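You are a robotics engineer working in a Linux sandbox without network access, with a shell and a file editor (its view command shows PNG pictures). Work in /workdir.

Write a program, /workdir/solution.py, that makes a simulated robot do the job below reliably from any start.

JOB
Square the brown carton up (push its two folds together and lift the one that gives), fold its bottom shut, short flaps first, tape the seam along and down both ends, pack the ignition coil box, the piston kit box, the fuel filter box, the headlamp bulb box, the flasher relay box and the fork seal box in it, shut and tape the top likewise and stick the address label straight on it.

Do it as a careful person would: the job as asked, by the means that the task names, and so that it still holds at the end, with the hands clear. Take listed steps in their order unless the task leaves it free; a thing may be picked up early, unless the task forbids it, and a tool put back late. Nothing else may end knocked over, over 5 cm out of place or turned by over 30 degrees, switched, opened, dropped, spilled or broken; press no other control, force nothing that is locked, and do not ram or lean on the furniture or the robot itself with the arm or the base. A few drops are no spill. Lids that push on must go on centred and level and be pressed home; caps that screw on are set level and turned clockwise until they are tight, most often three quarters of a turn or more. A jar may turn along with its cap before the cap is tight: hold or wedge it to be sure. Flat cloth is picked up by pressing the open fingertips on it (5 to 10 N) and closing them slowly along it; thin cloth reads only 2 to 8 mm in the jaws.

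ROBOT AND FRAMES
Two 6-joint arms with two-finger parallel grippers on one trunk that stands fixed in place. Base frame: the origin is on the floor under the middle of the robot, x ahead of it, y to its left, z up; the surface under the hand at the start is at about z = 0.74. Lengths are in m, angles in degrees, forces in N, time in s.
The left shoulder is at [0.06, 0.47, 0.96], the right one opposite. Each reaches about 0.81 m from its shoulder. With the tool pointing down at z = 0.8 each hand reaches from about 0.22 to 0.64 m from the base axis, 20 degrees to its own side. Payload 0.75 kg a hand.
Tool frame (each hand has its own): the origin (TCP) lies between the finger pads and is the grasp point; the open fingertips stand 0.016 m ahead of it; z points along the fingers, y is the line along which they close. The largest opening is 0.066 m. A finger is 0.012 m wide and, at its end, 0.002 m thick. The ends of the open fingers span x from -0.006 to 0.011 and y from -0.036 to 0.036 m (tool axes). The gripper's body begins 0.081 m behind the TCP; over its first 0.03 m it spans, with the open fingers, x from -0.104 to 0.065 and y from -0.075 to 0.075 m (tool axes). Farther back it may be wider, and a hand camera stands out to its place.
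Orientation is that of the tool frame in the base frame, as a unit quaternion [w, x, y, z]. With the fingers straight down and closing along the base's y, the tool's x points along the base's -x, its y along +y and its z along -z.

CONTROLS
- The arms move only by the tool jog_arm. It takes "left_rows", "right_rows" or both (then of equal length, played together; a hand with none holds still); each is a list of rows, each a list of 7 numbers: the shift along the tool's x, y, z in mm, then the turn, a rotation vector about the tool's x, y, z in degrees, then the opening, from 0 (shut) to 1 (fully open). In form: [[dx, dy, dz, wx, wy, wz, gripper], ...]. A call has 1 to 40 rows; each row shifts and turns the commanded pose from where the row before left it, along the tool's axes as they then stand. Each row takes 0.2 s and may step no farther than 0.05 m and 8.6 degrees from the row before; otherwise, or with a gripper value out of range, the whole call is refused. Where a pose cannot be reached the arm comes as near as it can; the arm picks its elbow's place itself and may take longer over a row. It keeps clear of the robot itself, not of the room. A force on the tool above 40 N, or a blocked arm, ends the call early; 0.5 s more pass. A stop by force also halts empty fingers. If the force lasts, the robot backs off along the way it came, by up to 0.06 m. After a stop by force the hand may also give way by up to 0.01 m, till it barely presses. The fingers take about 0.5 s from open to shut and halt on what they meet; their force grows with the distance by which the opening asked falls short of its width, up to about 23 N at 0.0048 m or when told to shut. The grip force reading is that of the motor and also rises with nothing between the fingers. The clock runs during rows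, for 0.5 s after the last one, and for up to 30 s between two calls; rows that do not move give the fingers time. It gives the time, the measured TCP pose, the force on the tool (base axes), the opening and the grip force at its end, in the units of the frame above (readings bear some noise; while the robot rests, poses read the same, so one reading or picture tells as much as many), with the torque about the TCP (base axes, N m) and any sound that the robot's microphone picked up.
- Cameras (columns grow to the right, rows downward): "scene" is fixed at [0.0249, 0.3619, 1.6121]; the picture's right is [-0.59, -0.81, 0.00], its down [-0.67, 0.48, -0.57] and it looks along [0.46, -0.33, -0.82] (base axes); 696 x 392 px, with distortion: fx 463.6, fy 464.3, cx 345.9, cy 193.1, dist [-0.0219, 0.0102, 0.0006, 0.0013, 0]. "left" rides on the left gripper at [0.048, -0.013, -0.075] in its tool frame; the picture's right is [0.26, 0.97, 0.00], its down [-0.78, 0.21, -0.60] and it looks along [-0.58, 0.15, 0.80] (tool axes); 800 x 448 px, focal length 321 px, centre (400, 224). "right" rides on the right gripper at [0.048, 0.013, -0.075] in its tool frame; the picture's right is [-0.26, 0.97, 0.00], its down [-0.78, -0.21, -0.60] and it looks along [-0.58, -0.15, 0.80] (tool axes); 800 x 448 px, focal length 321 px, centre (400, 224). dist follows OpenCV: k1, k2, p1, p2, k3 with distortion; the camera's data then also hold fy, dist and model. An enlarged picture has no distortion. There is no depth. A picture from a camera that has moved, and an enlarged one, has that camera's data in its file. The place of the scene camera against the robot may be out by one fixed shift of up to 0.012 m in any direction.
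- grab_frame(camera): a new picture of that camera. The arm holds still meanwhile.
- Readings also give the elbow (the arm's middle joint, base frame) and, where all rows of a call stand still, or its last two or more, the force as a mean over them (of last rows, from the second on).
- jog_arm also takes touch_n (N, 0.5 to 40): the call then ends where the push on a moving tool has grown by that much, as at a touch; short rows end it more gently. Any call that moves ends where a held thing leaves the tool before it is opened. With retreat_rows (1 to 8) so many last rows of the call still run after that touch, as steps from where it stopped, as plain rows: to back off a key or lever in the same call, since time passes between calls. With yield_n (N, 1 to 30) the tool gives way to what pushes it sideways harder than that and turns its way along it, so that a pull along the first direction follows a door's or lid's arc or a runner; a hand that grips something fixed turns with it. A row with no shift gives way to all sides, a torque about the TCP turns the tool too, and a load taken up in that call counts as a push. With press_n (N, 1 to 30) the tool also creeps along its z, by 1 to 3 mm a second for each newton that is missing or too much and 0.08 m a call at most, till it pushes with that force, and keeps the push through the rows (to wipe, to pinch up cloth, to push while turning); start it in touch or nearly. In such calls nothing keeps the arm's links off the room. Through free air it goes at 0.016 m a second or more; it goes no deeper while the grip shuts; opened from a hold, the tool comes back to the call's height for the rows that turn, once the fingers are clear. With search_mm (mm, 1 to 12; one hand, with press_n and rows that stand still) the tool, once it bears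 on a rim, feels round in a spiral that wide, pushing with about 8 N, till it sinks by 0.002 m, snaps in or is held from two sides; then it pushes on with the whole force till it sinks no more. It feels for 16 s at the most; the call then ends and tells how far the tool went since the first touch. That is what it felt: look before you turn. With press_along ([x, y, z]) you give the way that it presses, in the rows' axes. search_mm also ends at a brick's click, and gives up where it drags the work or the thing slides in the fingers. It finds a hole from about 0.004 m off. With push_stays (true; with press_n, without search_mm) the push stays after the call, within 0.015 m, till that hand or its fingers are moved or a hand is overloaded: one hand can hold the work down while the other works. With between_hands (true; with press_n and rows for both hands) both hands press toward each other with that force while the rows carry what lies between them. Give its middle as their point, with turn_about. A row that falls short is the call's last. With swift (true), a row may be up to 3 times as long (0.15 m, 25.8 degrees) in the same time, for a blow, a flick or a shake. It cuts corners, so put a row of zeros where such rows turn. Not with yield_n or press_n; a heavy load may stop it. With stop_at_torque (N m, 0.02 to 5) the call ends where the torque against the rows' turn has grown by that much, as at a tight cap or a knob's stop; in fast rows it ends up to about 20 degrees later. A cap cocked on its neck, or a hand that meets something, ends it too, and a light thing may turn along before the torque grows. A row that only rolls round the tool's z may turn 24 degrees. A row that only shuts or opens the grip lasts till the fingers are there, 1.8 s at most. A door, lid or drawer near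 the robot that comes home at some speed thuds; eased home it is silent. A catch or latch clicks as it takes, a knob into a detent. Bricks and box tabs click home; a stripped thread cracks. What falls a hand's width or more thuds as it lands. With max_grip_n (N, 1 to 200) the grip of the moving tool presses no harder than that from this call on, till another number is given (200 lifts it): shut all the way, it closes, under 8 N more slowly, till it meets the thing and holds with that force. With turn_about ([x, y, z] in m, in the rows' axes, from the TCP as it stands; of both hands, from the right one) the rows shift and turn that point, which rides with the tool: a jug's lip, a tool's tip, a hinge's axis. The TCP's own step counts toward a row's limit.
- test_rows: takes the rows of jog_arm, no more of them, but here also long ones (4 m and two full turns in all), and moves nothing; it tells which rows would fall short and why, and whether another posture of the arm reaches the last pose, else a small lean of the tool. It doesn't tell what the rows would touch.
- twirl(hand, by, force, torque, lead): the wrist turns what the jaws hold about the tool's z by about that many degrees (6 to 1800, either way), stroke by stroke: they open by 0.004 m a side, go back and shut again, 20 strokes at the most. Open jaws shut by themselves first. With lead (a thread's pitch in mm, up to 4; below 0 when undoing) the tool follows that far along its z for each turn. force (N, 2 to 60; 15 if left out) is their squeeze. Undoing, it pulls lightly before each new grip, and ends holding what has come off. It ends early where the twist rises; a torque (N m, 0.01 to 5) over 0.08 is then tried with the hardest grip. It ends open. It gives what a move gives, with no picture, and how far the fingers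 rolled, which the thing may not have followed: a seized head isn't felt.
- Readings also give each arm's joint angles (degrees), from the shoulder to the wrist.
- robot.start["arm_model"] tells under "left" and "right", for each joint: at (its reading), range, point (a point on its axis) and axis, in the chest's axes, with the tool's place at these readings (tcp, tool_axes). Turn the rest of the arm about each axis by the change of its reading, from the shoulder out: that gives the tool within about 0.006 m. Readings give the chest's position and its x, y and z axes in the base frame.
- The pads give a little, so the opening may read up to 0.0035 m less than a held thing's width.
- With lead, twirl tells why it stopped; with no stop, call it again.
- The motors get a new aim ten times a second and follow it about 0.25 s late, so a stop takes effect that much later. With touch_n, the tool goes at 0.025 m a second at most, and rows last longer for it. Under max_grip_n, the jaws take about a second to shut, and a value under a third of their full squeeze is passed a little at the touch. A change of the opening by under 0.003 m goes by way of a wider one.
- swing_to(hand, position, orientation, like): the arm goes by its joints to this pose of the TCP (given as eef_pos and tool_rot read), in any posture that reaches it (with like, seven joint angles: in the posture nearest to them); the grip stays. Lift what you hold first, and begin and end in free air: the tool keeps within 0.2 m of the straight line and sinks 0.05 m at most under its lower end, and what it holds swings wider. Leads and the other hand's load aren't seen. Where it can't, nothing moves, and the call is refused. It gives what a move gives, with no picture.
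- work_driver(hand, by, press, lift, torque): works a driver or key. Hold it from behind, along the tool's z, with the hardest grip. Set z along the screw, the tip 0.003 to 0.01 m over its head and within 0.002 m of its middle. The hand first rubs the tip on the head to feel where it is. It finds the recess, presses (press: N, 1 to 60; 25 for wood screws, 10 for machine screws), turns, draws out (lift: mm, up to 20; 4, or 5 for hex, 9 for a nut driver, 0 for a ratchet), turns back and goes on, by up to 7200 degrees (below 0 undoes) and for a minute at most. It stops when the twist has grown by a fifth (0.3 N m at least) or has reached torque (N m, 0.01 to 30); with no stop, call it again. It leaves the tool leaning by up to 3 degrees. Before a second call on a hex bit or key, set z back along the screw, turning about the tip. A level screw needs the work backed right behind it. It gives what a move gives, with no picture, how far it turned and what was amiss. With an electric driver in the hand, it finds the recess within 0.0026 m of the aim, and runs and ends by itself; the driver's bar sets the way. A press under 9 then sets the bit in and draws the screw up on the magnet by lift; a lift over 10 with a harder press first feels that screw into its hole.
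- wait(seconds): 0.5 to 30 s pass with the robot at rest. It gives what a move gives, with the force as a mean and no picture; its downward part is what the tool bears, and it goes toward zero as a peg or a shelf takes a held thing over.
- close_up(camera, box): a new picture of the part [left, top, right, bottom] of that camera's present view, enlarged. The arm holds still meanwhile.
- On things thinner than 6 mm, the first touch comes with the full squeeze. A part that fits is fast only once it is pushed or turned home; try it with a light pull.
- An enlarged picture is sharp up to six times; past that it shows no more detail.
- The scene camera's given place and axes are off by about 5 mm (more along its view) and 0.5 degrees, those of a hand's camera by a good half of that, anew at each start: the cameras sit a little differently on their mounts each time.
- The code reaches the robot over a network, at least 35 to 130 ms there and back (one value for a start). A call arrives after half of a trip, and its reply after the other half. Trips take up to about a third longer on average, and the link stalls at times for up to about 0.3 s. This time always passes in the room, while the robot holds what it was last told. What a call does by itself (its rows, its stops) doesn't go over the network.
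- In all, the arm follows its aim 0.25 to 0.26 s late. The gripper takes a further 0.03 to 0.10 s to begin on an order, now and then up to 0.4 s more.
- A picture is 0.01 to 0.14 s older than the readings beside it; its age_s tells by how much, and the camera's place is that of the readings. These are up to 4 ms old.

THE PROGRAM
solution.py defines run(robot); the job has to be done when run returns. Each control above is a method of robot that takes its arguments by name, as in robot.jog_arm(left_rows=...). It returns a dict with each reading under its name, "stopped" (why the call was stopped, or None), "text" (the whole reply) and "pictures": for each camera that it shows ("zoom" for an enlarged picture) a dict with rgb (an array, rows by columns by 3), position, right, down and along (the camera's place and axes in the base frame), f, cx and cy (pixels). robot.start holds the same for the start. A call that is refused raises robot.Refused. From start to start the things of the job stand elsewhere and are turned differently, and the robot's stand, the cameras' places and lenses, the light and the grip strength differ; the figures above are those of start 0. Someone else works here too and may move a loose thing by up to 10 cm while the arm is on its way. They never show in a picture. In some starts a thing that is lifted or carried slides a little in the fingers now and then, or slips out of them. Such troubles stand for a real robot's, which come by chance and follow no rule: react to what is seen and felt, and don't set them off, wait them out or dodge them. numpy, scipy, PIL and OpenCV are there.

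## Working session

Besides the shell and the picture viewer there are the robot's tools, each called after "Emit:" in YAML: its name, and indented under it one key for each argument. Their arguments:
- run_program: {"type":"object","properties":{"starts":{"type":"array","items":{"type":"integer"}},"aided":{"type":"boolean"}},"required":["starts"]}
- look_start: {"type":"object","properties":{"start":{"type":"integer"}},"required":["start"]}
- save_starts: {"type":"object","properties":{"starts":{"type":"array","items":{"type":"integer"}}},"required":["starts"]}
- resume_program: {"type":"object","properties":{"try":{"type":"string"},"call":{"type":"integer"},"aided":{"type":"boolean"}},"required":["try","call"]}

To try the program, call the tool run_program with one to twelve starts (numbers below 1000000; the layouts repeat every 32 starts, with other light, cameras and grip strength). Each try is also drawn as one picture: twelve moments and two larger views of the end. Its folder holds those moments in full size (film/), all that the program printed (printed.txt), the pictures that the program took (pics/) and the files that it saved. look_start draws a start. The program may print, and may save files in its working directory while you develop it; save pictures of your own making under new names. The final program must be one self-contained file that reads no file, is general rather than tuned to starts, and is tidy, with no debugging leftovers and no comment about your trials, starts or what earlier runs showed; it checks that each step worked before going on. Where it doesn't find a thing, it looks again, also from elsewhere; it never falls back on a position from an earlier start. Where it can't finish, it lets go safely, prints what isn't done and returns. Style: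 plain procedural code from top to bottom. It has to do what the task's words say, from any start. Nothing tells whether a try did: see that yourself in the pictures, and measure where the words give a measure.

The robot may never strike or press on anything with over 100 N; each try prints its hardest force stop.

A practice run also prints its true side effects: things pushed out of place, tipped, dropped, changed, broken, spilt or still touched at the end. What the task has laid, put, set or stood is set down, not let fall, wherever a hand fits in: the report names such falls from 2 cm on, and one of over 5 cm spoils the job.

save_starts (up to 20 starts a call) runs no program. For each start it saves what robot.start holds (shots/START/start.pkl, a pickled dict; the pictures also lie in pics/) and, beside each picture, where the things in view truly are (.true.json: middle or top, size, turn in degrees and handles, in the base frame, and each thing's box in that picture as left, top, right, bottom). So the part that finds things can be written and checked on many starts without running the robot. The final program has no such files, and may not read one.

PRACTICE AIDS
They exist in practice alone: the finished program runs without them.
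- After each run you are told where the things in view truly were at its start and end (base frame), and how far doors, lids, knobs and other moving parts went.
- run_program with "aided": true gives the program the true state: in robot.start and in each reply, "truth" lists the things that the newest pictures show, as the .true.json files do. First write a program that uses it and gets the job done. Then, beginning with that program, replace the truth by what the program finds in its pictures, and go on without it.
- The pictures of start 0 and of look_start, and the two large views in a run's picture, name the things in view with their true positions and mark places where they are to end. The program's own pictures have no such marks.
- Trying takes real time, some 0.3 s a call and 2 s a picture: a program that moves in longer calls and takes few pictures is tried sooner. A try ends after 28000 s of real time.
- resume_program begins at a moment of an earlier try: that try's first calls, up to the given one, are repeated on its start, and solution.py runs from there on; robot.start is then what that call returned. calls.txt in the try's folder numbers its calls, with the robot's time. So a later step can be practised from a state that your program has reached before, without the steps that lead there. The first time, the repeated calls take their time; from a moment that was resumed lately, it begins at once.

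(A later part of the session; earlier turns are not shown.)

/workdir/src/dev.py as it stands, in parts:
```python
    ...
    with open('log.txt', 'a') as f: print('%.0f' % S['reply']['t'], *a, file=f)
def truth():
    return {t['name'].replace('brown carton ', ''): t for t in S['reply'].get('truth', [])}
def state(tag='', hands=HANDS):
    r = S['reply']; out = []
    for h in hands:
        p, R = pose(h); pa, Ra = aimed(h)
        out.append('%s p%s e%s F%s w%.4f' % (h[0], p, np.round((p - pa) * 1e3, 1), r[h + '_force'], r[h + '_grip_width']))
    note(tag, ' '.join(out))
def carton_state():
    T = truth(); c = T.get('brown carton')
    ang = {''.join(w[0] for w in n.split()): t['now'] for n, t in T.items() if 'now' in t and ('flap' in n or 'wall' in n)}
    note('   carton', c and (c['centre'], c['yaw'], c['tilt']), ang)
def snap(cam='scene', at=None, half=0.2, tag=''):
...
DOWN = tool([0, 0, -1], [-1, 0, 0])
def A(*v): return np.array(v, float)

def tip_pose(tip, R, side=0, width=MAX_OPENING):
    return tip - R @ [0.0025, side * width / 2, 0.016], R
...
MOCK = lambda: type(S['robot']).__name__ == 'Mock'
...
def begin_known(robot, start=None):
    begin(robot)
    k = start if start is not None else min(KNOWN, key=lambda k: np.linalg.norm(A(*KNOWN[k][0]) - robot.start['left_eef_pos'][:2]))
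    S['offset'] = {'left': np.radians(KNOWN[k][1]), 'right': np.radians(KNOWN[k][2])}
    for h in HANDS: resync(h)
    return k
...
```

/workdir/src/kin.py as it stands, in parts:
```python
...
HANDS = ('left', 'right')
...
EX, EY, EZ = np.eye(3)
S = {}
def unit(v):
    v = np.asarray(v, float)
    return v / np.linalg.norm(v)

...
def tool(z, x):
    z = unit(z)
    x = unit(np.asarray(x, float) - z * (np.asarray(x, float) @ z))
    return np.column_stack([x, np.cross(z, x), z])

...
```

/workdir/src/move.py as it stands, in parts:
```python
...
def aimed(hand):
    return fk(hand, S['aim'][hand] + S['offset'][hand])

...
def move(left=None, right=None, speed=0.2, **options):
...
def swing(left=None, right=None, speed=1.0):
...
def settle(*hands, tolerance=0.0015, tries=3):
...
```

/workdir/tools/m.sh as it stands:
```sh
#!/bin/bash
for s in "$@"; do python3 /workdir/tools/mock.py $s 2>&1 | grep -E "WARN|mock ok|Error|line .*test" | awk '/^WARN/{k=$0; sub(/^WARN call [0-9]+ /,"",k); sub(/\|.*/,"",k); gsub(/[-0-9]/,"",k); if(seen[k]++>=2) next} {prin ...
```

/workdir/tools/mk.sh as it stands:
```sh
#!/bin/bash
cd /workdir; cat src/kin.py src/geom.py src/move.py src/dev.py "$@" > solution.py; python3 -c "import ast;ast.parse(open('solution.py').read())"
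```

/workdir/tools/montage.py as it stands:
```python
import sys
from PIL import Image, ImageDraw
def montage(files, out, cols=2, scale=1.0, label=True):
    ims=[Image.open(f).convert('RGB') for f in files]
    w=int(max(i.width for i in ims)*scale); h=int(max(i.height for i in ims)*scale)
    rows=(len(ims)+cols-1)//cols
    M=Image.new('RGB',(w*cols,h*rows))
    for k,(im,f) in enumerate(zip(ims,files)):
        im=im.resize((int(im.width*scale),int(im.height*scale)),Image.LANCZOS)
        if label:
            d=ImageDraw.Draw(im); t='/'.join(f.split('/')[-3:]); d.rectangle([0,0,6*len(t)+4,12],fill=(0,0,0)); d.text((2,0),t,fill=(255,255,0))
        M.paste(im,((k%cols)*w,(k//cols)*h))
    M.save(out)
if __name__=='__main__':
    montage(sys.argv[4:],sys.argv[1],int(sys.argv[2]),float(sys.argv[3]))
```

Emit:
run_program:
  starts: [1,3,5]
  aided: true

```text
start 1: the program crashed; ended at 10 s after 9 calls; force stops 0; side effects: post carton front bottom is still touched; picture: runs/027_start1/film.png
truly, at the start (base frame, m): brown carton middle [0.46, 0.05, 0.742], turned -90.0 degrees; ignition coil box middle [0.557, 0.342, 0.764], turned -96.0 degrees; brown carton inside top [0.415, 0.05, 0.818], turned -90.0 degrees; piston kit box middle [0.374, 0.379, 0.765], turned -94.0 degrees; fuel filter box middle [0.464, 0.364, 0.762], turned -101.0 degrees; headlamp bulb box middle [0.45, 0.255, 0.763], turned -95.0 degrees; flasher relay box middle [0.543, 0.232, 0.763], turned -102.0 degrees; fork seal box middle [0.36, 0.274, 0.756], turned -100.0 degrees; address label middle [0.538, -0.474, 0.815], turned -98.0 degrees; order tray middle [0.457, 0.309, 0.746], turned -98.0 degrees; brown carton back bottom flap middle [0.371, -0.1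, 0.751], turned to 0.0 degrees (shut 90.0, open 0.0); new pad pin middle [0.537, 0.508, 0.766], turned 35.0 degrees; brown carton front bottom flap middle [0.371, 0.05, 0.742], turned to 0.0 degrees (shut 90.0, open 0.0); brown carton left bottom flap middle [0.375, 0.085, 0.748], turned to 0.0 degrees (shut 90.0, open 0.0); brown carton left wall middle [0.46, 0.085, 0.748], turned to 2.0 degrees (shut 90.0, open 0.0); brown carton back wall middle [0.46, -0.1, 0.751], turned to 178.0 degrees (shut 90.0, open 0.0)
truly, at the end (base frame, m): ignition coil box middle [0.557, 0.342, 0.764], turned -96.0 degrees; brown carton inside top [0.419, 0.05, 0.818], turned -91.0 degrees; piston kit box middle [0.374, 0.379, 0.765], turned -94.0 degrees; fuel filter box middle [0.464, 0.364, 0.762], turned -101.0 degrees; headlamp bulb box middle [0.45, 0.255, 0.763], turned -95.0 degrees; flasher relay box middle [0.543, 0.232, 0.763], turned -102.0 degrees; fork seal box middle [0.36, 0.274, 0.756], turned -100.0 degrees; address label middle [0.538, -0.474, 0.815], turned -98.0 degrees; brown carton front bottom flap middle [0.375, 0.05, 0.742], turned to -0.1 degrees (shut 90.0, open 0.0); brown carton left bottom flap middle [0.379, 0.085, 0.748], turned to 0.2 degrees (shut 90.0, open 0.0); brown carton right bottom flap middle [0.377, -0.135, 0.744], turned to -0.0 degrees (shut 90.0, open 0.0); brown carton back bottom flap middle [0.373, -0.1, 0.751], turned to 0.0 degrees (shut 90.0, open 0.0); brown carton left wall middle [0.464, 0.084, 0.748], turned to 2.0 degrees (shut 90.0, open 0.0); brown carton back wall middle [0.462, -0.101, 0.751], turned to 178.0 degrees (shut 90.0, open 0.0); red tape gun middle [0.455, -0.307, 0.769], turned 7.0 degrees; brown carton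 left top flap middle [0.549, 0.083, 0.748], turned to 0.0 degrees (shut 90.0, open 0.0)
truly, parts that move: brown carton back bottom flap turns from 90 (shut) to 0 (open) degrees: 0 at the start, 0 to 0 on the way, 0 at the end; brown carton front bottom flap turns from 90 (shut) to 0 (open) degrees: 0 at the start, -0.1 to 0 on the way, -0.1 at the end; brown carton left bottom flap turns from 90 (shut) to 0 (open) degrees: 0 at the start, 0 to 0.2 on the way, 0.2 at the end; brown carton left wall turns from 90 (shut) to 0 (open) degrees: 2 at the start, 2 to 2 on the way, 2 at the end; brown carton back wall turns from 90 (shut) to 0 (open) degrees: 178 at the start, 178 to 178 on the way, 178 at the end; brown carton back top flap turns from 90 (shut) to 0 (open) degrees: 0 at the start, 0 to 0 on the way, 0 at the end; brown carton left top flap turns from 90 (shut) to 0 (open) degrees: 0 at the start, 0 to 0 on the way, 0 at the end; brown carton right bottom flap turns from 90 (shut) to 0 (open) degrees: -0 at the start, -0 to -0 on the way, -0 at the end
Traceback (most recent call last):
  File "solution.py", line 370, in run
    {0: lambda: square_test(20, 0.3, 0.0, 0.018, press=0.013), 1: lambda: square_test(20, 0.3, 0.005, 0.02, press=0.013), 3: lambda: square_test(15, 0.0, 0.005, 0.02, press=0.013), 5: poke}[k]()
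    ~~~~~~~~~~~~~~~~~~~~~~~~~~~~~~~~~~~~~~~~~~~~~~~~~~~~~~~~~~~~~~~~~~~~~~~~~~~~~~~~~~~~~~~~~~~~~~~~~~~~~~~~~~~~~~~~~~~~~~~~~~~~~~~~~~~~~~~~~~~~~~~~~~~~~~~~~~~~~~~~~~~~~~~~~~~~~~~~~~~~~~~~~~~~^^
  File "solution.py", line 370, in <lambda>
    {0: lambda: square_test(20, 0.3, 0.0, 0.018, press=0.013), 1: lambda: square_test(20, 0.3, 0.005, 0.02, press=0.013), 3: lambda: square_test(15, 0.0, 0.005, 0.02, press=0.013), 5: poke}[k]()
                                                                          ~~~~~~~~~~~^^^^^^^^^^^^^^^^^^^^^^^^^^^^^^^^^^^
  File "solution.py", line 338, in square_test
    c, u, v = frame()
              ~~~~~^^
  File "solution.py", line 311, in frame
    c = truth()['brown carton']; yaw = np.radians(c['yaw']); u = A(np.cos(yaw), np.sin(yaw), 0)
        ~~~~~~~^^^^^^^^^^^^^^^^
KeyError: 'brown carton'

start 3: the program ran to its end; ended at 32 s after 29 calls; force stops 1, the hardest at 46 N; side effects: none; picture: runs/027_start3/film.png
truly, at the start (base frame, m): brown carton middle [0.426, 0.034, 0.742], turned -91.0 degrees; ignition coil box middle [0.537, 0.35, 0.764], turned -94.0 degrees; brown carton inside top [0.382, 0.035, 0.818], turned -91.0 degrees; piston kit box middle [0.353, 0.382, 0.765], turned -92.0 degrees; fuel filter box middle [0.444, 0.37, 0.762], turned -99.0 degrees; headlamp bulb box middle [0.433, 0.26, 0.763], turned -93.0 degrees; flasher relay box middle [0.526, 0.241, 0.763], turned -100.0 degrees; fork seal box middle [0.342, 0.276, 0.756], turned -98.0 degrees; address label middle [0.415, -0.481, 0.815], turned -84.0 degrees; brown carton back bottom flap middle [0.334, -0.113, 0.751], turned to 0.0 degrees (shut 90.0, open 0.0); brown carton right bottom flap middle [0.337, -0.149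, 0.744], turned to -0.0 degrees (shut 90.0, open 0.0); brown carton front bottom flap middle [0.338, 0.036, 0.742], turned to 0.0 degrees (shut 90.0, open 0.0); brown carton left bottom flap middle [0.342, 0.071, 0.748], turned to 0.0 degrees (shut 90.0, open 0.0); brown carton back wall middle [0.423, -0.116, 0.751], turned to 178.0 degrees (shut 90.0, open 0.0); order tray middle [0.438, 0.315, 0.746], turned -96.0 degrees; new pad pin middle [0.537, 0.508, 0.766], turned 35.0 degrees
truly, at the end (base frame, m): brown carton middle [0.441, 0.051, 0.742], turned -88.0 degrees; ignition coil box middle [0.537, 0.35, 0.764], turned -94.0 degrees; brown carton inside top [0.397, 0.05, 0.818], turned -88.0 degrees; piston kit box middle [0.353, 0.382, 0.765], turned -92.0 degrees; fuel filter box middle [0.444, 0.37, 0.762], turned -99.0 degrees; headlamp bulb box middle [0.433, 0.26, 0.763], turned -93.0 degrees; flasher relay box middle [0.526, 0.241, 0.763], turned -100.0 degrees; fork seal box middle [0.342, 0.276, 0.756], turned -98.0 degrees; address label middle [0.415, -0.481, 0.815], turned -84.0 degrees; brown carton front bottom flap middle [0.352, 0.048, 0.742], turned to 0.1 degrees (shut 90.0, open 0.0); brown carton left bottom flap middle [0.355, 0.083, 0.749], turned to 0.3 degrees (shut 90.0, open 0.0); red tape gun middle [0.424, -0.328, 0.769], turned 0.0 degrees; brown carton back bottom flap middle [0.358, -0.102, 0.752], turned to -0.8 degrees (shut 90.0, open 0.0); brown carton left wall middle [0.44, 0.087, 0.749], turned to 2.4 degrees (shut 90.0, open 0.0); brown carton right bottom flap middle [0.363, -0.137, 0.745], turned to 0.5 degrees (shut 90.0, open 0.0); brown carton back wall middle [0.447, -0.098, 0.752], turned to 177.6 degrees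 (shut 90.0, open 0.0)
truly, parts that move: brown carton back bottom flap turns from 90 (shut) to 0 (open) degrees: 0 at the start, -6.8 to 0 on the way, -0.8 at the end; brown carton right bottom flap turns from 90 (shut) to 0 (open) degrees: -0 at the start, -0 to 7.2 on the way, 0.5 at the end; brown carton front bottom flap turns from 90 (shut) to 0 (open) degrees: 0 at the start, -7.3 to 0.1 on the way, 0.1 at the end; brown carton left bottom flap turns from 90 (shut) to 0 (open) degrees: 0 at the start, 0 to 6.7 on the way, 0.3 at the end; brown carton back wall turns from 90 (shut) to 0 (open) degrees: 178 at the start, 159.1 to 178 on the way, 177.6 at the end; brown carton left wall turns from 90 (shut) to 0 (open) degrees: 2 at the start, 2 to 20.9 on the way, 2.4 at the end; brown carton right wall turns from 90 (shut) to 0 (open) degrees: 20.9 at the start, 2.4 to 20.9 on the way, 2.4 at the end

start 5: the program ran to its end; ended at 26 s after 23 calls; force stops 0; side effects: none; picture: runs/027_start5/film.png
truly, at the start (base frame, m): brown carton middle [0.41, 0.05, 0.742], turned -90.0 degrees; ignition coil box middle [0.526, 0.341, 0.764], turned -87.0 degrees; brown carton inside top [0.365, 0.05, 0.818], turned -90.0 degrees; piston kit box middle [0.339, 0.352, 0.765], turned -85.0 degrees; fuel filter box middle [0.431, 0.35, 0.762], turned -92.0 degrees; headlamp bulb box middle [0.433, 0.24, 0.763], turned -86.0 degrees; flasher relay box middle [0.528, 0.231, 0.763], turned -93.0 degrees; fork seal box middle [0.34, 0.246, 0.756], turned -91.0 degrees; address label middle [0.455, -0.461, 0.815], turned -93.0 degrees; new pad pin middle [0.487, 0.508, 0.766], turned 35.0 degrees; order tray middle [0.432, 0.295,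 0.746], turned -89.0 degrees; new brake pad middle [0.55, 0.485, 0.783], turned -90.0 degrees; pad holder middle [0.525, 0.51, 0.753], turned -90.0 degrees; new brake pad middle [0.55, 0.535, 0.783], turned -90.0 degrees; brown carton back bottom flap middle [0.321, -0.1, 0.751], turned to 0.0 degrees (shut 90.0, open 0.0); brown carton front bottom flap middle [0.321, 0.05, 0.742], turned to 0.0 degrees (shut 90.0, open 0.0)
truly, at the end (base frame, m): brown carton middle [0.41, 0.05, 0.742], turned -90.0 degrees; ignition coil box middle [0.526, 0.341, 0.764], turned -87.0 degrees; brown carton inside top [0.365, 0.05, 0.818], turned -90.0 degrees; piston kit box middle [0.339, 0.352, 0.765], turned -85.0 degrees; fuel filter box middle [0.431, 0.35, 0.762], turned -92.0 degrees; headlamp bulb box middle [0.433, 0.24, 0.763], turned -86.0 degrees; flasher relay box middle [0.528, 0.231, 0.763], turned -93.0 degrees; fork seal box middle [0.34, 0.246, 0.756], turned -91.0 degrees; address label middle [0.455, -0.461, 0.815], turned -93.0 degrees; red tape gun middle [0.411, -0.286, 0.769], turned -10.0 degrees; label feeder middle [0.481, -0.462, 0.777], turned -93.0 degrees; brown carton right top flap middle [0.495, -0.135, 0.744], turned to -0.0 degrees (shut 90.0, open 0.0); brown carton back top flap middle [0.499, -0.1, 0.751], turned to 0.0 degrees (shut 90.0, open 0.0); order tray middle [0.432, 0.295, 0.746], turned -89.0 degrees; brown carton left wall middle [0.41, 0.085, 0.748], turned to 2.0 degrees (shut 90.0, open 0.0); brown carton left bottom flap middle [0.325, 0.085, 0.748], turned to 0.0 degrees (shut 90.0, open 0.0)
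truly, parts that move: brown carton back bottom flap turns from 90 (shut) to 0 (open) degrees: 0 at the start, 0 to 0 on the way, 0 at the end; brown carton front bottom flap turns from 90 (shut) to 0 (open) degrees: 0 at the start, 0 to 0 on the way, 0 at the end; brown carton left wall turns from 90 (shut) to 0 (open) degrees: 2 at the start, 2 to 2 on the way, 2 at the end; brown carton left bottom flap turns from 90 (shut) to 0 (open) degrees: 0 at the start, 0 to 0 on the way, 0 at the end; brown carton right bottom flap turns from 90 (shut) to 0 (open) degrees: -0 at the start, -0 to -0 on the way, -0 at the end; brown carton left top flap turns from 90 (shut) to 0 (open) degrees: 0 at the start, 0 to 0 on the way, 0 at the end; brown carton right wall turns from 90 (shut) to 0 (open) degrees: 2 at the start, 2 to 2 on the way, 2 at the end; brown carton right top flap turns from 90 (shut) to 0 (open) degrees: -0 at the start, -0 to -0 on the way, -0 at the end
```

```bash
cd /workdir && cut -c1-230 runs/027_start3/log.txt; cat runs/027_start5/log.txt | cut -c1-200; python3 tools/montage.py view/a.png 2 0.9 runs/027_start5/s0[2-7]*.jpg;  python3 tools/montage.py view/b.png 2 0.9 runs/027_start3/s0[1345]*.jpg
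```

```text
6 low l p[0.282 0.032 0.763] e[ 0.1  0.5 -0.3] F[0.2, -0.7, 1.3] w0.0000 r p[ 0.315 -0.21   0.848] e[-1.1 -2.8  0.7] F[-0.7, 0.7, 1.9] w0.0661
7 in l p[0.299 0.03  0.763] e[-1.2 -1.5  0.2] F[-2.3, 4.3, 1.7] w0.0000 r p[ 0.315 -0.21   0.848] e[-1.2 -2.9  0.5] F[0.0, -0.6, 1.6] w0.0661
9 pressed l p[0.3   0.029 0.76 ] e[ 6.3 -5.5 13.9] F[-2.7, 3.1, 22.6] w0.0000 r p[ 0.315 -0.21   0.848] e[-1.4 -2.9  0.5] F[-0.3, -0.4, 2.0] w0.0661
9    carton ([0.429, 0.034, 0.742], -92.0, 0) {'fbf': -0.1, 'lbf': 0.1, 'rbf': -0.0, 'lw': 2.0, 'bbf': 0.0, 'bw': 178.0}
12 low l p[0.3   0.029 0.76 ] e[ 6.3 -5.5 13.9] F[-1.8, 2.3, 21.9] w0.0000 r p[ 0.313 -0.206  0.769] e[-1.4 -0.2 -0.4] F[0.0, -1.4, 3.8] w0.0661
14 push l p[0.3   0.029 0.76 ] e[ 6.  -5.4 13.9] F[-0.7, 2.6, 20.8] w0.0000 r p[ 0.319 -0.192  0.769] e[ 3.4 -8.4 -0.6] F[-8.6, -12.9, 13.2] w0.0661
14    carton ([0.429, 0.034, 0.742], -92.0, 0) {'fbf': -0.1, 'rbf': -0.0, 'lbf': 0.1, 'bbf': 0.0, 'bw': 178.0, 'lw': 2.0}
14 lift 5 l p[0.301 0.029 0.76 ] e[ 6.7 -5.3 13.9] F[-0.6, 3.9, 23.1] w0.0000 r p[ 0.32  -0.191  0.77 ] e[  4.5 -16.   -6.8] F[-3.1, -13.0, -3.6] w0.0661
14    carton ([0.43, 0.034, 0.742], -92.0, 0) {'fbf': -0.2, 'rbf': 0.5, 'lbf': 0.1, 'bbf': -0.1, 'bw': 177.5, 'lw': 2.5}
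16 lift 10 l p[0.301 0.029 0.76 ] e[ 6.8 -5.1 13.9] F[-1.5, 4.8, 22.9] w0.0000 r p[ 0.321 -0.19   0.779] e[  5.2 -16.9 -10.3] F[0.0, -11.1, -7.3] w0.0661
16    carton ([0.43, 0.035, 0.743], -92.0, 1) {'fbf': -2.3, 'rbf': 3.6, 'lbf': 2.6, 'bbf': -3.3, 'bw': 176.1, 'lw': 3.9}
17 lift 15 l p[0.3   0.029 0.76 ] e[ 6.2 -5.4 14. ] F[1.1, 1.7, 18.0] w0.0000 r p[ 0.322 -0.19   0.79 ] e[  6.2 -19.1 -12.2] F[-2.1, -12.3, -6.7] w0.0661
17    carton ([0.43, 0.035, 0.746], -92.0, 2) {'fbf': -6.6, 'rbf': 7.0, 'lbf': 6.7, 'bbf': -6.8, 'bw': 175.3, 'lw': 4.7}
17    carton ([0.43, 0.035, 0.743], -92.0, 1) {'fbf': -2.7, 'rbf': 5.0, 'lbf': 3.2, 'bbf': -4.6, 'bw': 171.8, 'lw': 8.2}
18 lift 20 l p[0.301 0.029 0.76 ] e[ 6.9 -5.1 14. ] F[-1.6, 4.1, 22.9] w0.0000 r p[ 0.324 -0.187  0.804] e[  7.9 -19.9 -11.2] F[-0.3, -12.7, -7.4] w0.0661
18    carton ([0.43, 0.036, 0.744], -91.0, 2) {'fbf': -4.9, 'rbf': 6.7, 'lbf': 5.5, 'bbf': -6.1, 'bw': 168.8, 'lw': 11.2}
19 lift 27 l p[0.301 0.029 0.76 ] e[ 7.  -4.9 13.9] F[-1.6, 5.8, 21.2] w0.0000 r p[ 0.327 -0.181  0.819] e[ 10.3 -21.9 -12.6] F[0.2, -13.1, -6.8] w0.0662
19    carton ([0.431, 0.037, 0.743], -91.0, 2) {'fbf': -4.4, 'rbf': 7.2, 'lbf': 5.5, 'bbf': -6.2, 'bw': 162.4, 'lw': 17.6}
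21 lift 35 l p[0.302 0.03  0.761] e[ 7.9 -4.6 15.1] F[-4.2, 11.0, 25.2] w0.0000 r p[ 0.33  -0.177  0.832] e[ 13.8 -28.2 -18.1] F[3.3, -13.8, -16.2] w0.0662
21    carton ([0.432, 0.038, 0.745], -91.0, 2) {'fbf': -5.1, 'rbf': 7.1, 'lbf': 6.1, 'bbf': -5.8, 'bw': 159.1, 'lw': 20.9}
21    carton ([0.432, 0.038, 0.745], -91.0, 2) {'fbf': -5.1, 'rbf': 7.1, 'lbf': 6.1, 'bbf': -5.8, 'rw': 20.9, 'bw': 159.1, 'lw': 20.9}
22 lift 45 l p[0.305 0.03  0.765] e[10.5 -4.2 19.2] F[-7.4, 17.9, 33.0] w0.0000 r p[ 0.339 -0.174  0.843] e[ 21.6 -42.1 -27. ] F[5.1, -19.9, -19.8] w0.0662
22    carton ([0.434, 0.042, 0.751], -89.0, 4) {'fbf': -7.3, 'rbf': 7.1, 'lbf': 6.0, 'bbf': -5.9, 'rw': 19.5, 'bw': 160.5, 'lw': 19.5}
23 stopped stopped in row 3 (left hand): the force on the tool passed its limit at 46 N (the readings are from after the stop); the commanded pose is now the mea
30 release l p[0.302 0.032 0.759] e[ 8.2 -2.  12.9] F[-1.4, 6.9, 21.2] w0.0000 r p[ 0.339 -0.284  0.896] e[0.8 0.  0.2] F[0.9, 0.8, -3.0] w0.0661
30    carton ([0.441, 0.051, 0.742], -88.0, 0) {'fbf': 0.1, 'lbf': 0.3, 'bbf': -0.8, 'lw': 2.4, 'rbf': 0.5, 'bw': 177.6}
32    carton ([0.441, 0.051, 0.742], -88.0, 0) {'fbf': 0.1, 'lbf': 0.3, 'bbf': -0.8, 'lw': 2.4, 'rbf': 0.5, 'bw': 177.6}
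22 poke r p[ 0.547 -0.337  0.793] e[-0.2 -0.2 -0.3] F[6.4, 3.0, -2.1] w0.0002
22    red tape gun {'centre': [0.411, -0.286, 0.769], 'yaw': -10.0, 'tilt': 0, 'foot_top_z': [0.74, 0.798], 'handles': [[0.316, -0.286, 0.769]]}
25 back r p[ 0.587 -0.304  0.792] e[-1.5 -0.4 -0.9] F[-6.2, -4.8, 1.0] w0.0002
25    red tape gun {'centre': [0.411, -0.286, 0.769], 'yaw': -10.0, 'tilt': 0, 'foot_top_z': [0.74, 0.798], 'handles': [[0.315, -0.286, 0.769]]}
```

View /workdir/view/a.png

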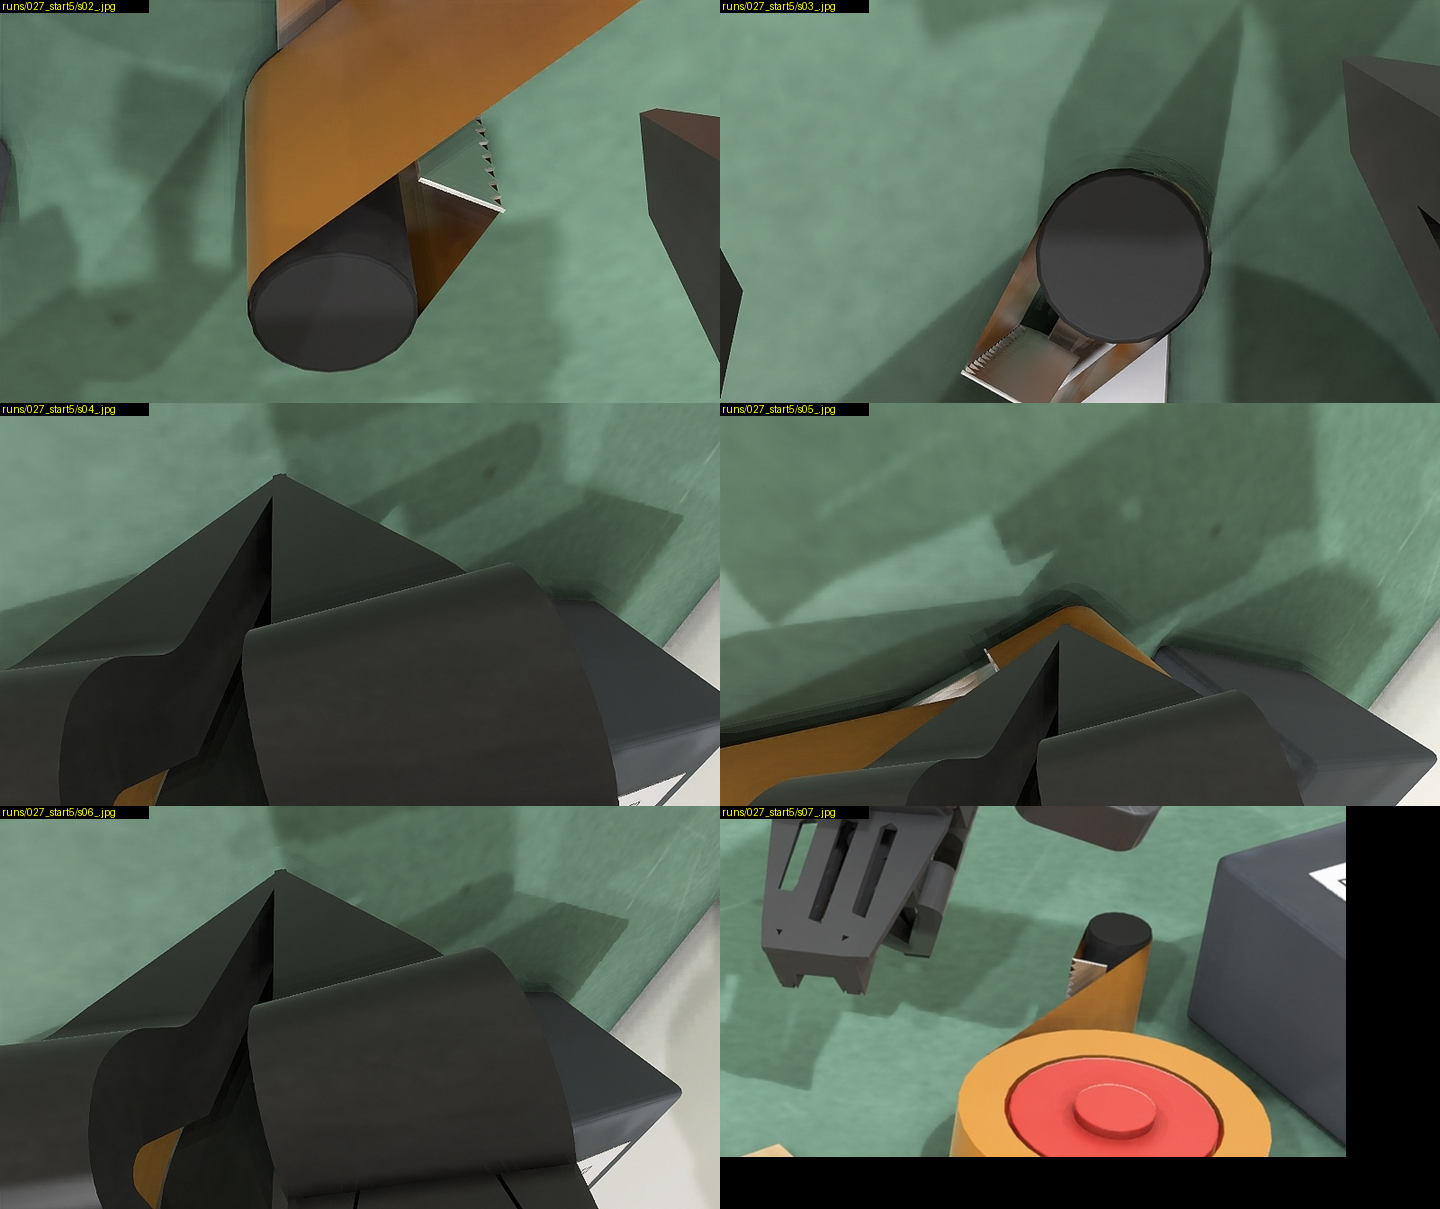

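View /workdir/view/b.png

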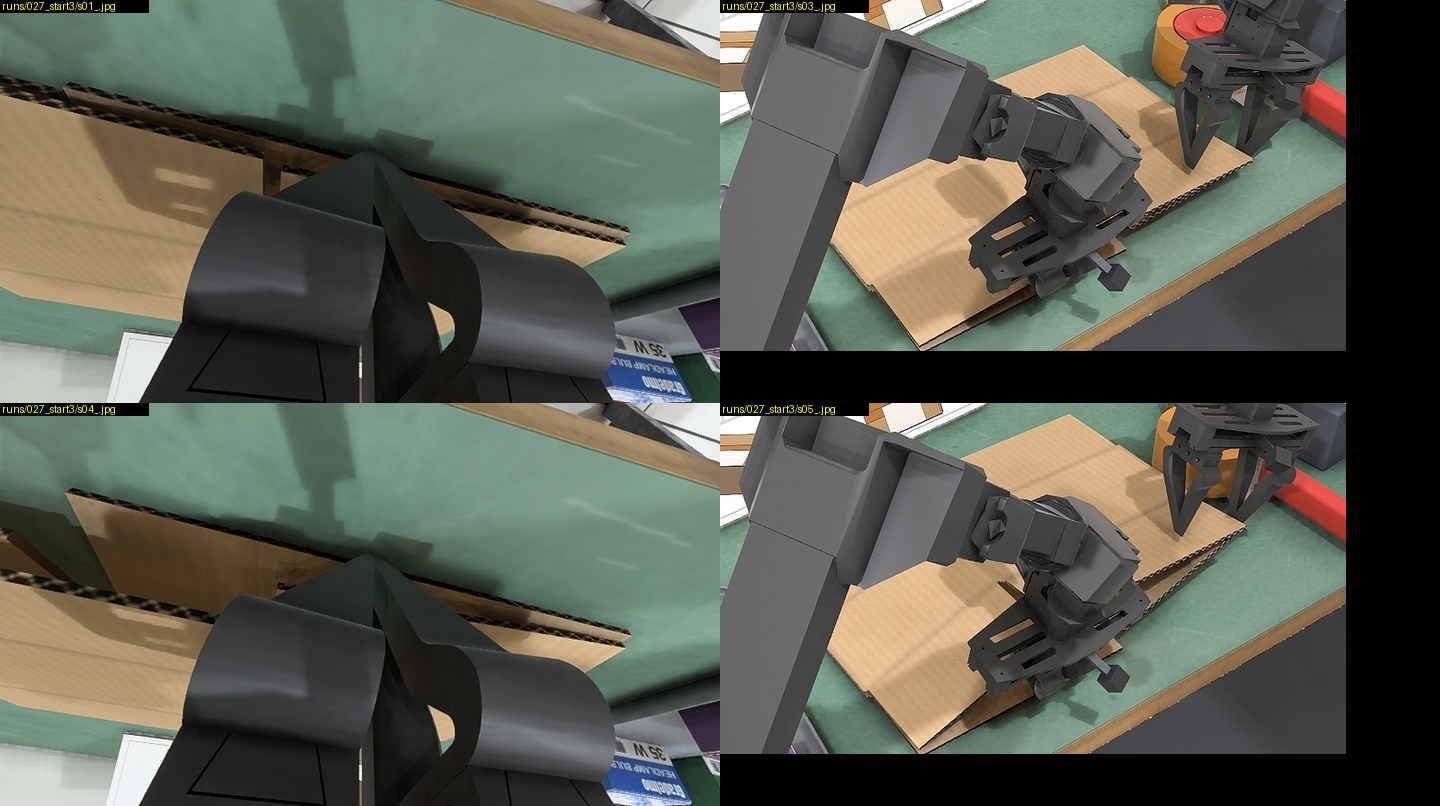

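```bash
cd /workdir && python3 - <<'E'
s=open('src/dev.py').read()
s=s.replace("""def truth():
    return {t['name'].replace('brown carton ', ''): t for t in S['reply'].get('truth', [])}""","""def truth():
    T = {t['name'].replace('brown carton ', ''): t for t in S['reply'].get('truth', [])}
    S.setdefault('seen', {}).update(T)
    return T""")
open('src/dev.py','w').write(s)
E
cat > exp/lib0.py <<'E'
sind = lambda a: np.sin(np.radians(a))
cosd = lambda a: np.cos(np.radians(a))
def frame():
    T = truth(); c = T.get('brown carton')
    if c is None:
        t = T.get('front bottom flap')
        c = S['seen']['brown carton']
    yaw = np.radians(c['yaw']); u = A(np.cos(yaw), np.sin(yaw), 0)
    return A(*c['centre'][:2], 0.74), u, np.cross(EZ, u)
def slide(goal, yaw=-90):
    c, u, v = frame(); g = A(*goal, 0.74); ug = A(cosd(yaw), sind(yaw), 0); vg = np.cross(EZ, ug)
    R = tool([0.35, 0, -1], [-1, 0, 0])
    at = lambda c, u, v, z: dict(left=tip_pose(c - u * 0.05 - v * 0.03 + EZ * z, R), right=tip_pose(c + u * 0.19 - v * 0.03 + EZ * (z + 0.003), R))
    move(**at(c, u, v, 0.04)); move(**at(c, u, v, 0.006), speed=0.04)
    d = g - c; d = d + unit(d) * 0.006
    move(**at(c + d, ug, vg, 0.006), speed=0.06)
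    move(**{h: (aimed(h)[0] + EZ * 0.08, R) for h in HANDS}, speed=0.1)
    if MOCK(): S['robot'].truth[0]['centre'][:2] = goal; S['robot'].truth[0]['yaw'] = yaw
    move(left=(A(0.36, 0.25, 0.9), DOWN))
    snap(); carton_state()
E
cat > exp/e16.py <<'E'
def square_test(lean, u0, extra, sign, vr=-0.108, press=0.013, top=115):
    slide([0.485, 0.06])
    c, u, v = frame()
    P = lambda a, b, z: c + u * a + v * b + EZ * z
    hinge = P(0.11, 0, 0)
    RP = tool(v * sind(lean) - EZ * cosd(lean), u * sign); low = -np.sign(RP[2, 1])
    H = lambda a, b, z: (P(a, b, z) - RP @ [0.0, 0.002 * low, 0.016], RP, 0)
    RR = tool(-u * sind(22) - EZ * cosd(22), -v); side = int(np.sign(RR[:, 1] @ u))
    F = lambda a, z: tip_pose(P(a, vr, z), RR, side)
    swing(left=H(u0, -0.135, 0.06)[:2], right=F(0.268, 0.1))
    move(left=H(u0, -0.135, 0.025)); move(left=H(u0, -0.135, 0.008), speed=0.04); settle('left'); state('low')
    move(left=H(u0, -0.120, 0.007), speed=0.02); state('in')
    move(left=[H(u0, -0.119, 0.003), H(u0 - 0.003, -0.124, 0.004 - press)], speed=0.02); state('pressed'); snap('left'); snap(); carton_state()
    c, u, v = frame()
    move(right=F(0.268, 0.03), speed=0.1); move(right=F(0.268, 0.002), speed=0.04); state('low')
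    move(right=F(0.256 - 0.010, 0.002), speed=0.02); state('push'); carton_state()
    for a in (5, 10, 20, 30, 45, 60, 75, 90, 103, top):
        if not move(right=F(0.11 + 0.148 * cosd(a) - extra * max(0.4, cosd(a)), 0.002 + 0.148 * sind(a - 2) - 0.012 * sind(a)), speed=0.03): break
        state('lift %d' % a); carton_state()
        if a in (20, 60, top): snap(at=hinge, half=0.2); snap('left'); carton_state()
    p, R = aimed('right'); move(right=[(p + u * 0.1, R), (p + u * 0.12 + EZ * 0.06, R)], speed=0.04); state('release'); snap(at=hinge, half=0.2); carton_state()
    p, R = aimed('left'); move(left=(p - R[:, 2] * 0.03 + EZ * 0.03, R), speed=0.05); snap(at=hinge, half=0.2); carton_state()

def run(robot):
    k = begin_known(robot)
    {1: lambda: square_test(45, 0.015, 0.018, 1), 3: lambda: square_test(40, 0.015, 0.012, -1)}[k]()
E
tools/mk.sh exp/lib0.py exp/e16.py && tools/m.sh 1 3
```

```text
WARN call 6 {'left q5': -8} | square_test swing(left=H(u0, -0.135, 0.06)[:2], right=F(0.268, 0.1))
WARN call 7 {'left body': -2} | square_test move(left=H(u0, -0.135, 0.025)); move(left=H(u0, -0.135, 0.008), speed
WARN call 8 {'left body': -2} | square_test move(left=H(u0, -0.135, 0.025)); move(left=H(u0, -0.135, 0.008), speed
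WARN call 12 {'left table': -4} | square_test move(left=[H(u0, -0.119, 0.003), H(u0 - 0.003, -0.124, 0.004 - press)]
WARN call 13 {'left table': -4} | square_test move(right=F(0.268, 0.03), speed=0.1); move(right=F(0.268, 0.002), spe
mock ok, t=46
WARN call 8 {'left body': -1} | square_test move(left=H(u0, -0.135, 0.025)); move(left=H(u0, -0.135, 0.008), speed
WARN call 9 {'left body': -1} | square_test move(left=H(u0, -0.135, 0.025)); move(left=H(u0, -0.135, 0.008), speed
mock ok, t=47
```

Emit:
run_program:
  starts: [1,3]
  aided: true

```text
start 1: the program ran to its end; ended at 48 s after 39 calls; force stops 0; side effects: post tray was pushed out of place; picture: runs/028_start1/film.png
truly, at the start (base frame, m): brown carton middle [0.46, 0.05, 0.742], turned -90.0 degrees; ignition coil box middle [0.557, 0.342, 0.764], turned -96.0 degrees; brown carton inside top [0.415, 0.05, 0.818], turned -90.0 degrees; piston kit box middle [0.374, 0.379, 0.765], turned -94.0 degrees; fuel filter box middle [0.464, 0.364, 0.762], turned -101.0 degrees; headlamp bulb box middle [0.45, 0.255, 0.763], turned -95.0 degrees; flasher relay box middle [0.543, 0.232, 0.763], turned -102.0 degrees; fork seal box middle [0.36, 0.274, 0.756], turned -100.0 degrees; address label middle [0.538, -0.474, 0.815], turned -98.0 degrees; order tray middle [0.457, 0.309, 0.746], turned -98.0 degrees; brown carton back bottom flap middle [0.371, -0.1, 0.751], turned to 0.0 degrees (shut 90.0, open 0.0); new pad pin middle [0.537, 0.508, 0.766], turned 35.0 degrees; brown carton front bottom flap middle [0.371, 0.05, 0.742], turned to 0.0 degrees (shut 90.0, open 0.0); brown carton left bottom flap middle [0.375, 0.085, 0.748], turned to 0.0 degrees (shut 90.0, open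 0.0); brown carton left wall middle [0.46, 0.085, 0.748], turned to 2.0 degrees (shut 90.0, open 0.0); brown carton back wall middle [0.46, -0.1, 0.751], turned to 178.0 degrees (shut 90.0, open 0.0)
truly, at the end (base frame, m): brown carton middle [0.535, 0.155, 0.742], turned -97.0 degrees; ignition coil box middle [0.571, 0.425, 0.764], turned -94.0 degrees; brown carton inside top [0.491, 0.161, 0.818], turned -97.0 degrees; piston kit box middle [0.387, 0.456, 0.765], turned -91.0 degrees; fuel filter box middle [0.478, 0.445, 0.762], turned -98.0 degrees; headlamp bulb box middle [0.467, 0.336, 0.763], turned -93.0 degrees; flasher relay box middle [0.56, 0.316, 0.763], turned -100.0 degrees; fork seal box middle [0.377, 0.351, 0.756], turned -97.0 degrees; address label middle [0.538, -0.474, 0.815], turned -98.0 degrees; brown carton back bottom flap middle [0.428, 0.018, 0.751], turned to 0.2 degrees (shut 90.0, open 0.0); brown carton right bottom flap middle [0.428, -0.018, 0.744], turned to 0.1 degrees (shut 90.0, open 0.0); brown carton front bottom flap middle [0.447, 0.166, 0.742], turned to 0.2 degrees (shut 90.0, open 0.0); brown carton back wall middle [0.516, 0.006, 0.751], turned to 178.0 degrees (shut 90.0, open 0.0); brown carton left bottom flap middle [0.456, 0.201, 0.748], turned to 0.2 degrees (shut 90.0, open 0.0); brown carton left wall middle [0.54, 0.19, 0.748], turned to 2.0 degrees (shut 90.0, open 0.0); brown carton back top flap middle [0.605, -0.005, 0.751], turned to 0.3 degrees (shut 90.0, open 0.0)
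truly, parts that move: brown carton back bottom flap turns from 90 (shut) to 0 (open) degrees: 0 at the start, -0.1 to 0.2 on the way, 0.2 at the end; brown carton front bottom flap turns from 90 (shut) to 0 (open) degrees: 0 at the start, -0.9 to 0.2 on the way, 0.2 at the end; brown carton left bottom flap turns from 90 (shut) to 0 (open) degrees: 0 at the start, 0 to 1.3 on the way, 0.2 at the end; brown carton left wall turns from 90 (shut) to 0 (open) degrees: 2 at the start, 2 to 3.6 on the way, 2 at the end; brown carton back wall turns from 90 (shut) to 0 (open) degrees: 178 at the start, 176.4 to 178 on the way, 178 at the end; brown carton left top flap turns from 90 (shut) to 0 (open) degrees: 0 at the start, 0 to 0 on the way, 0 at the end; brown carton back top flap turns from 90 (shut) to 0 (open) degrees: 0 at the start, 0 to 0.3 on the way, 0.3 at the end; brown carton front top flap turns from 90 (shut) to 0 (open) degrees: 0 at the start, 0 to 0.3 on the way, 0.3 at the end

start 3: the program ran to its end; ended at 50 s after 41 calls; force stops 0; side effects: none; picture: runs/028_start3/film.png
truly, at the start (base frame, m): brown carton middle [0.426, 0.034, 0.742], turned -91.0 degrees; ignition coil box middle [0.537, 0.35, 0.764], turned -94.0 degrees; brown carton inside top [0.382, 0.035, 0.818], turned -91.0 degrees; piston kit box middle [0.353, 0.382, 0.765], turned -92.0 degrees; fuel filter box middle [0.444, 0.37, 0.762], turned -99.0 degrees; headlamp bulb box middle [0.433, 0.26, 0.763], turned -93.0 degrees; flasher relay box middle [0.526, 0.241, 0.763], turned -100.0 degrees; fork seal box middle [0.342, 0.276, 0.756], turned -98.0 degrees; address label middle [0.415, -0.481, 0.815], turned -84.0 degrees; brown carton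 back bottom flap middle [0.334, -0.113, 0.751], turned to 0.0 degrees (shut 90.0, open 0.0); brown carton right bottom flap middle [0.337, -0.149, 0.744], turned to -0.0 degrees (shut 90.0, open 0.0); brown carton front bottom flap middle [0.338, 0.036, 0.742], turned to 0.0 degrees (shut 90.0, open 0.0); brown carton left bottom flap middle [0.342, 0.071, 0.748], turned to 0.0 degrees (shut 90.0, open 0.0); brown carton back wall middle [0.423, -0.116, 0.751], turned to 178.0 degrees (shut 90.0, open 0.0); order tray middle [0.438, 0.315, 0.746], turned -96.0 degrees; new pad pin middle [0.537, 0.508, 0.766], turned 35.0 degrees
truly, at the end (base frame, m): brown carton middle [0.494, 0.072, 0.742], turned -89.0 degrees; ignition coil box middle [0.537, 0.351, 0.764], turned -94.0 degrees; brown carton inside top [0.45, 0.071, 0.819], turned -89.0 degrees; piston kit box middle [0.352, 0.382, 0.765], turned -92.0 degrees; fuel filter box middle [0.443, 0.371, 0.762], turned -99.0 degrees; headlamp bulb box middle [0.433, 0.261, 0.763], turned -93.0 degrees; flasher relay box middle [0.526, 0.242, 0.763], turned -100.0 degrees; fork seal box middle [0.342, 0.277, 0.756], turned -98.0 degrees; address label middle [0.415, -0.481, 0.815], turned -84.0 degrees; brown carton front bottom flap middle [0.405, 0.07, 0.742], turned to -0.2 degrees (shut 90.0, open 0.0); brown carton back bottom flap middle [0.407, -0.021, 0.864], turned to 0.5 degrees (shut 90.0, open 0.0); brown carton left bottom flap middle [0.408, 0.136, 0.804], turned to 0.0 degrees (shut 90.0, open 0.0); brown carton back wall middle [0.496, -0.02, 0.864], turned to 127.8 degrees (shut 90.0, open 0.0); brown carton right bottom flap middle [0.412, -0.086, 0.802], turned to 1.3 degrees (shut 90.0, open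 0.0); brown carton right wall middle [0.497, -0.086, 0.802], turned to 52.2 degrees (shut 90.0, open 0.0); brown carton back top flap middle [0.585, -0.019, 0.864], turned to 0.0 degrees (shut 90.0, open 0.0)
truly, parts that move: brown carton back bottom flap turns from 90 (shut) to 0 (open) degrees: 0 at the start, -1.4 to 1.1 on the way, 0.5 at the end; brown carton right bottom flap turns from 90 (shut) to 0 (open) degrees: -0 at the start, -0 to 7 on the way, 1.3 at the end; brown carton front bottom flap turns from 90 (shut) to 0 (open) degrees: 0 at the start, -0.7 to 0.2 on the way, -0.2 at the end; brown carton left bottom flap turns from 90 (shut) to 0 (open) degrees: 0 at the start, 0 to 0 on the way, 0 at the end; brown carton back wall turns from 90 (shut) to 0 (open) degrees: 178 at the start, 65.3 to 178 on the way, 127.8 at the end; brown carton left wall turns from 90 (shut) to 0 (open) degrees: 2 at the start, 2 to 114.7 on the way, 52.2 at the end; brown carton left top flap turns from 90 (shut) to 0 (open) degrees: 0 at the start, 0 to 0 on the way, 0 at the end; brown carton back top flap turns from 90 (shut) to 0 (open) degrees: 0 at the start, 0 to 0 on the way, 0 at the end
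```

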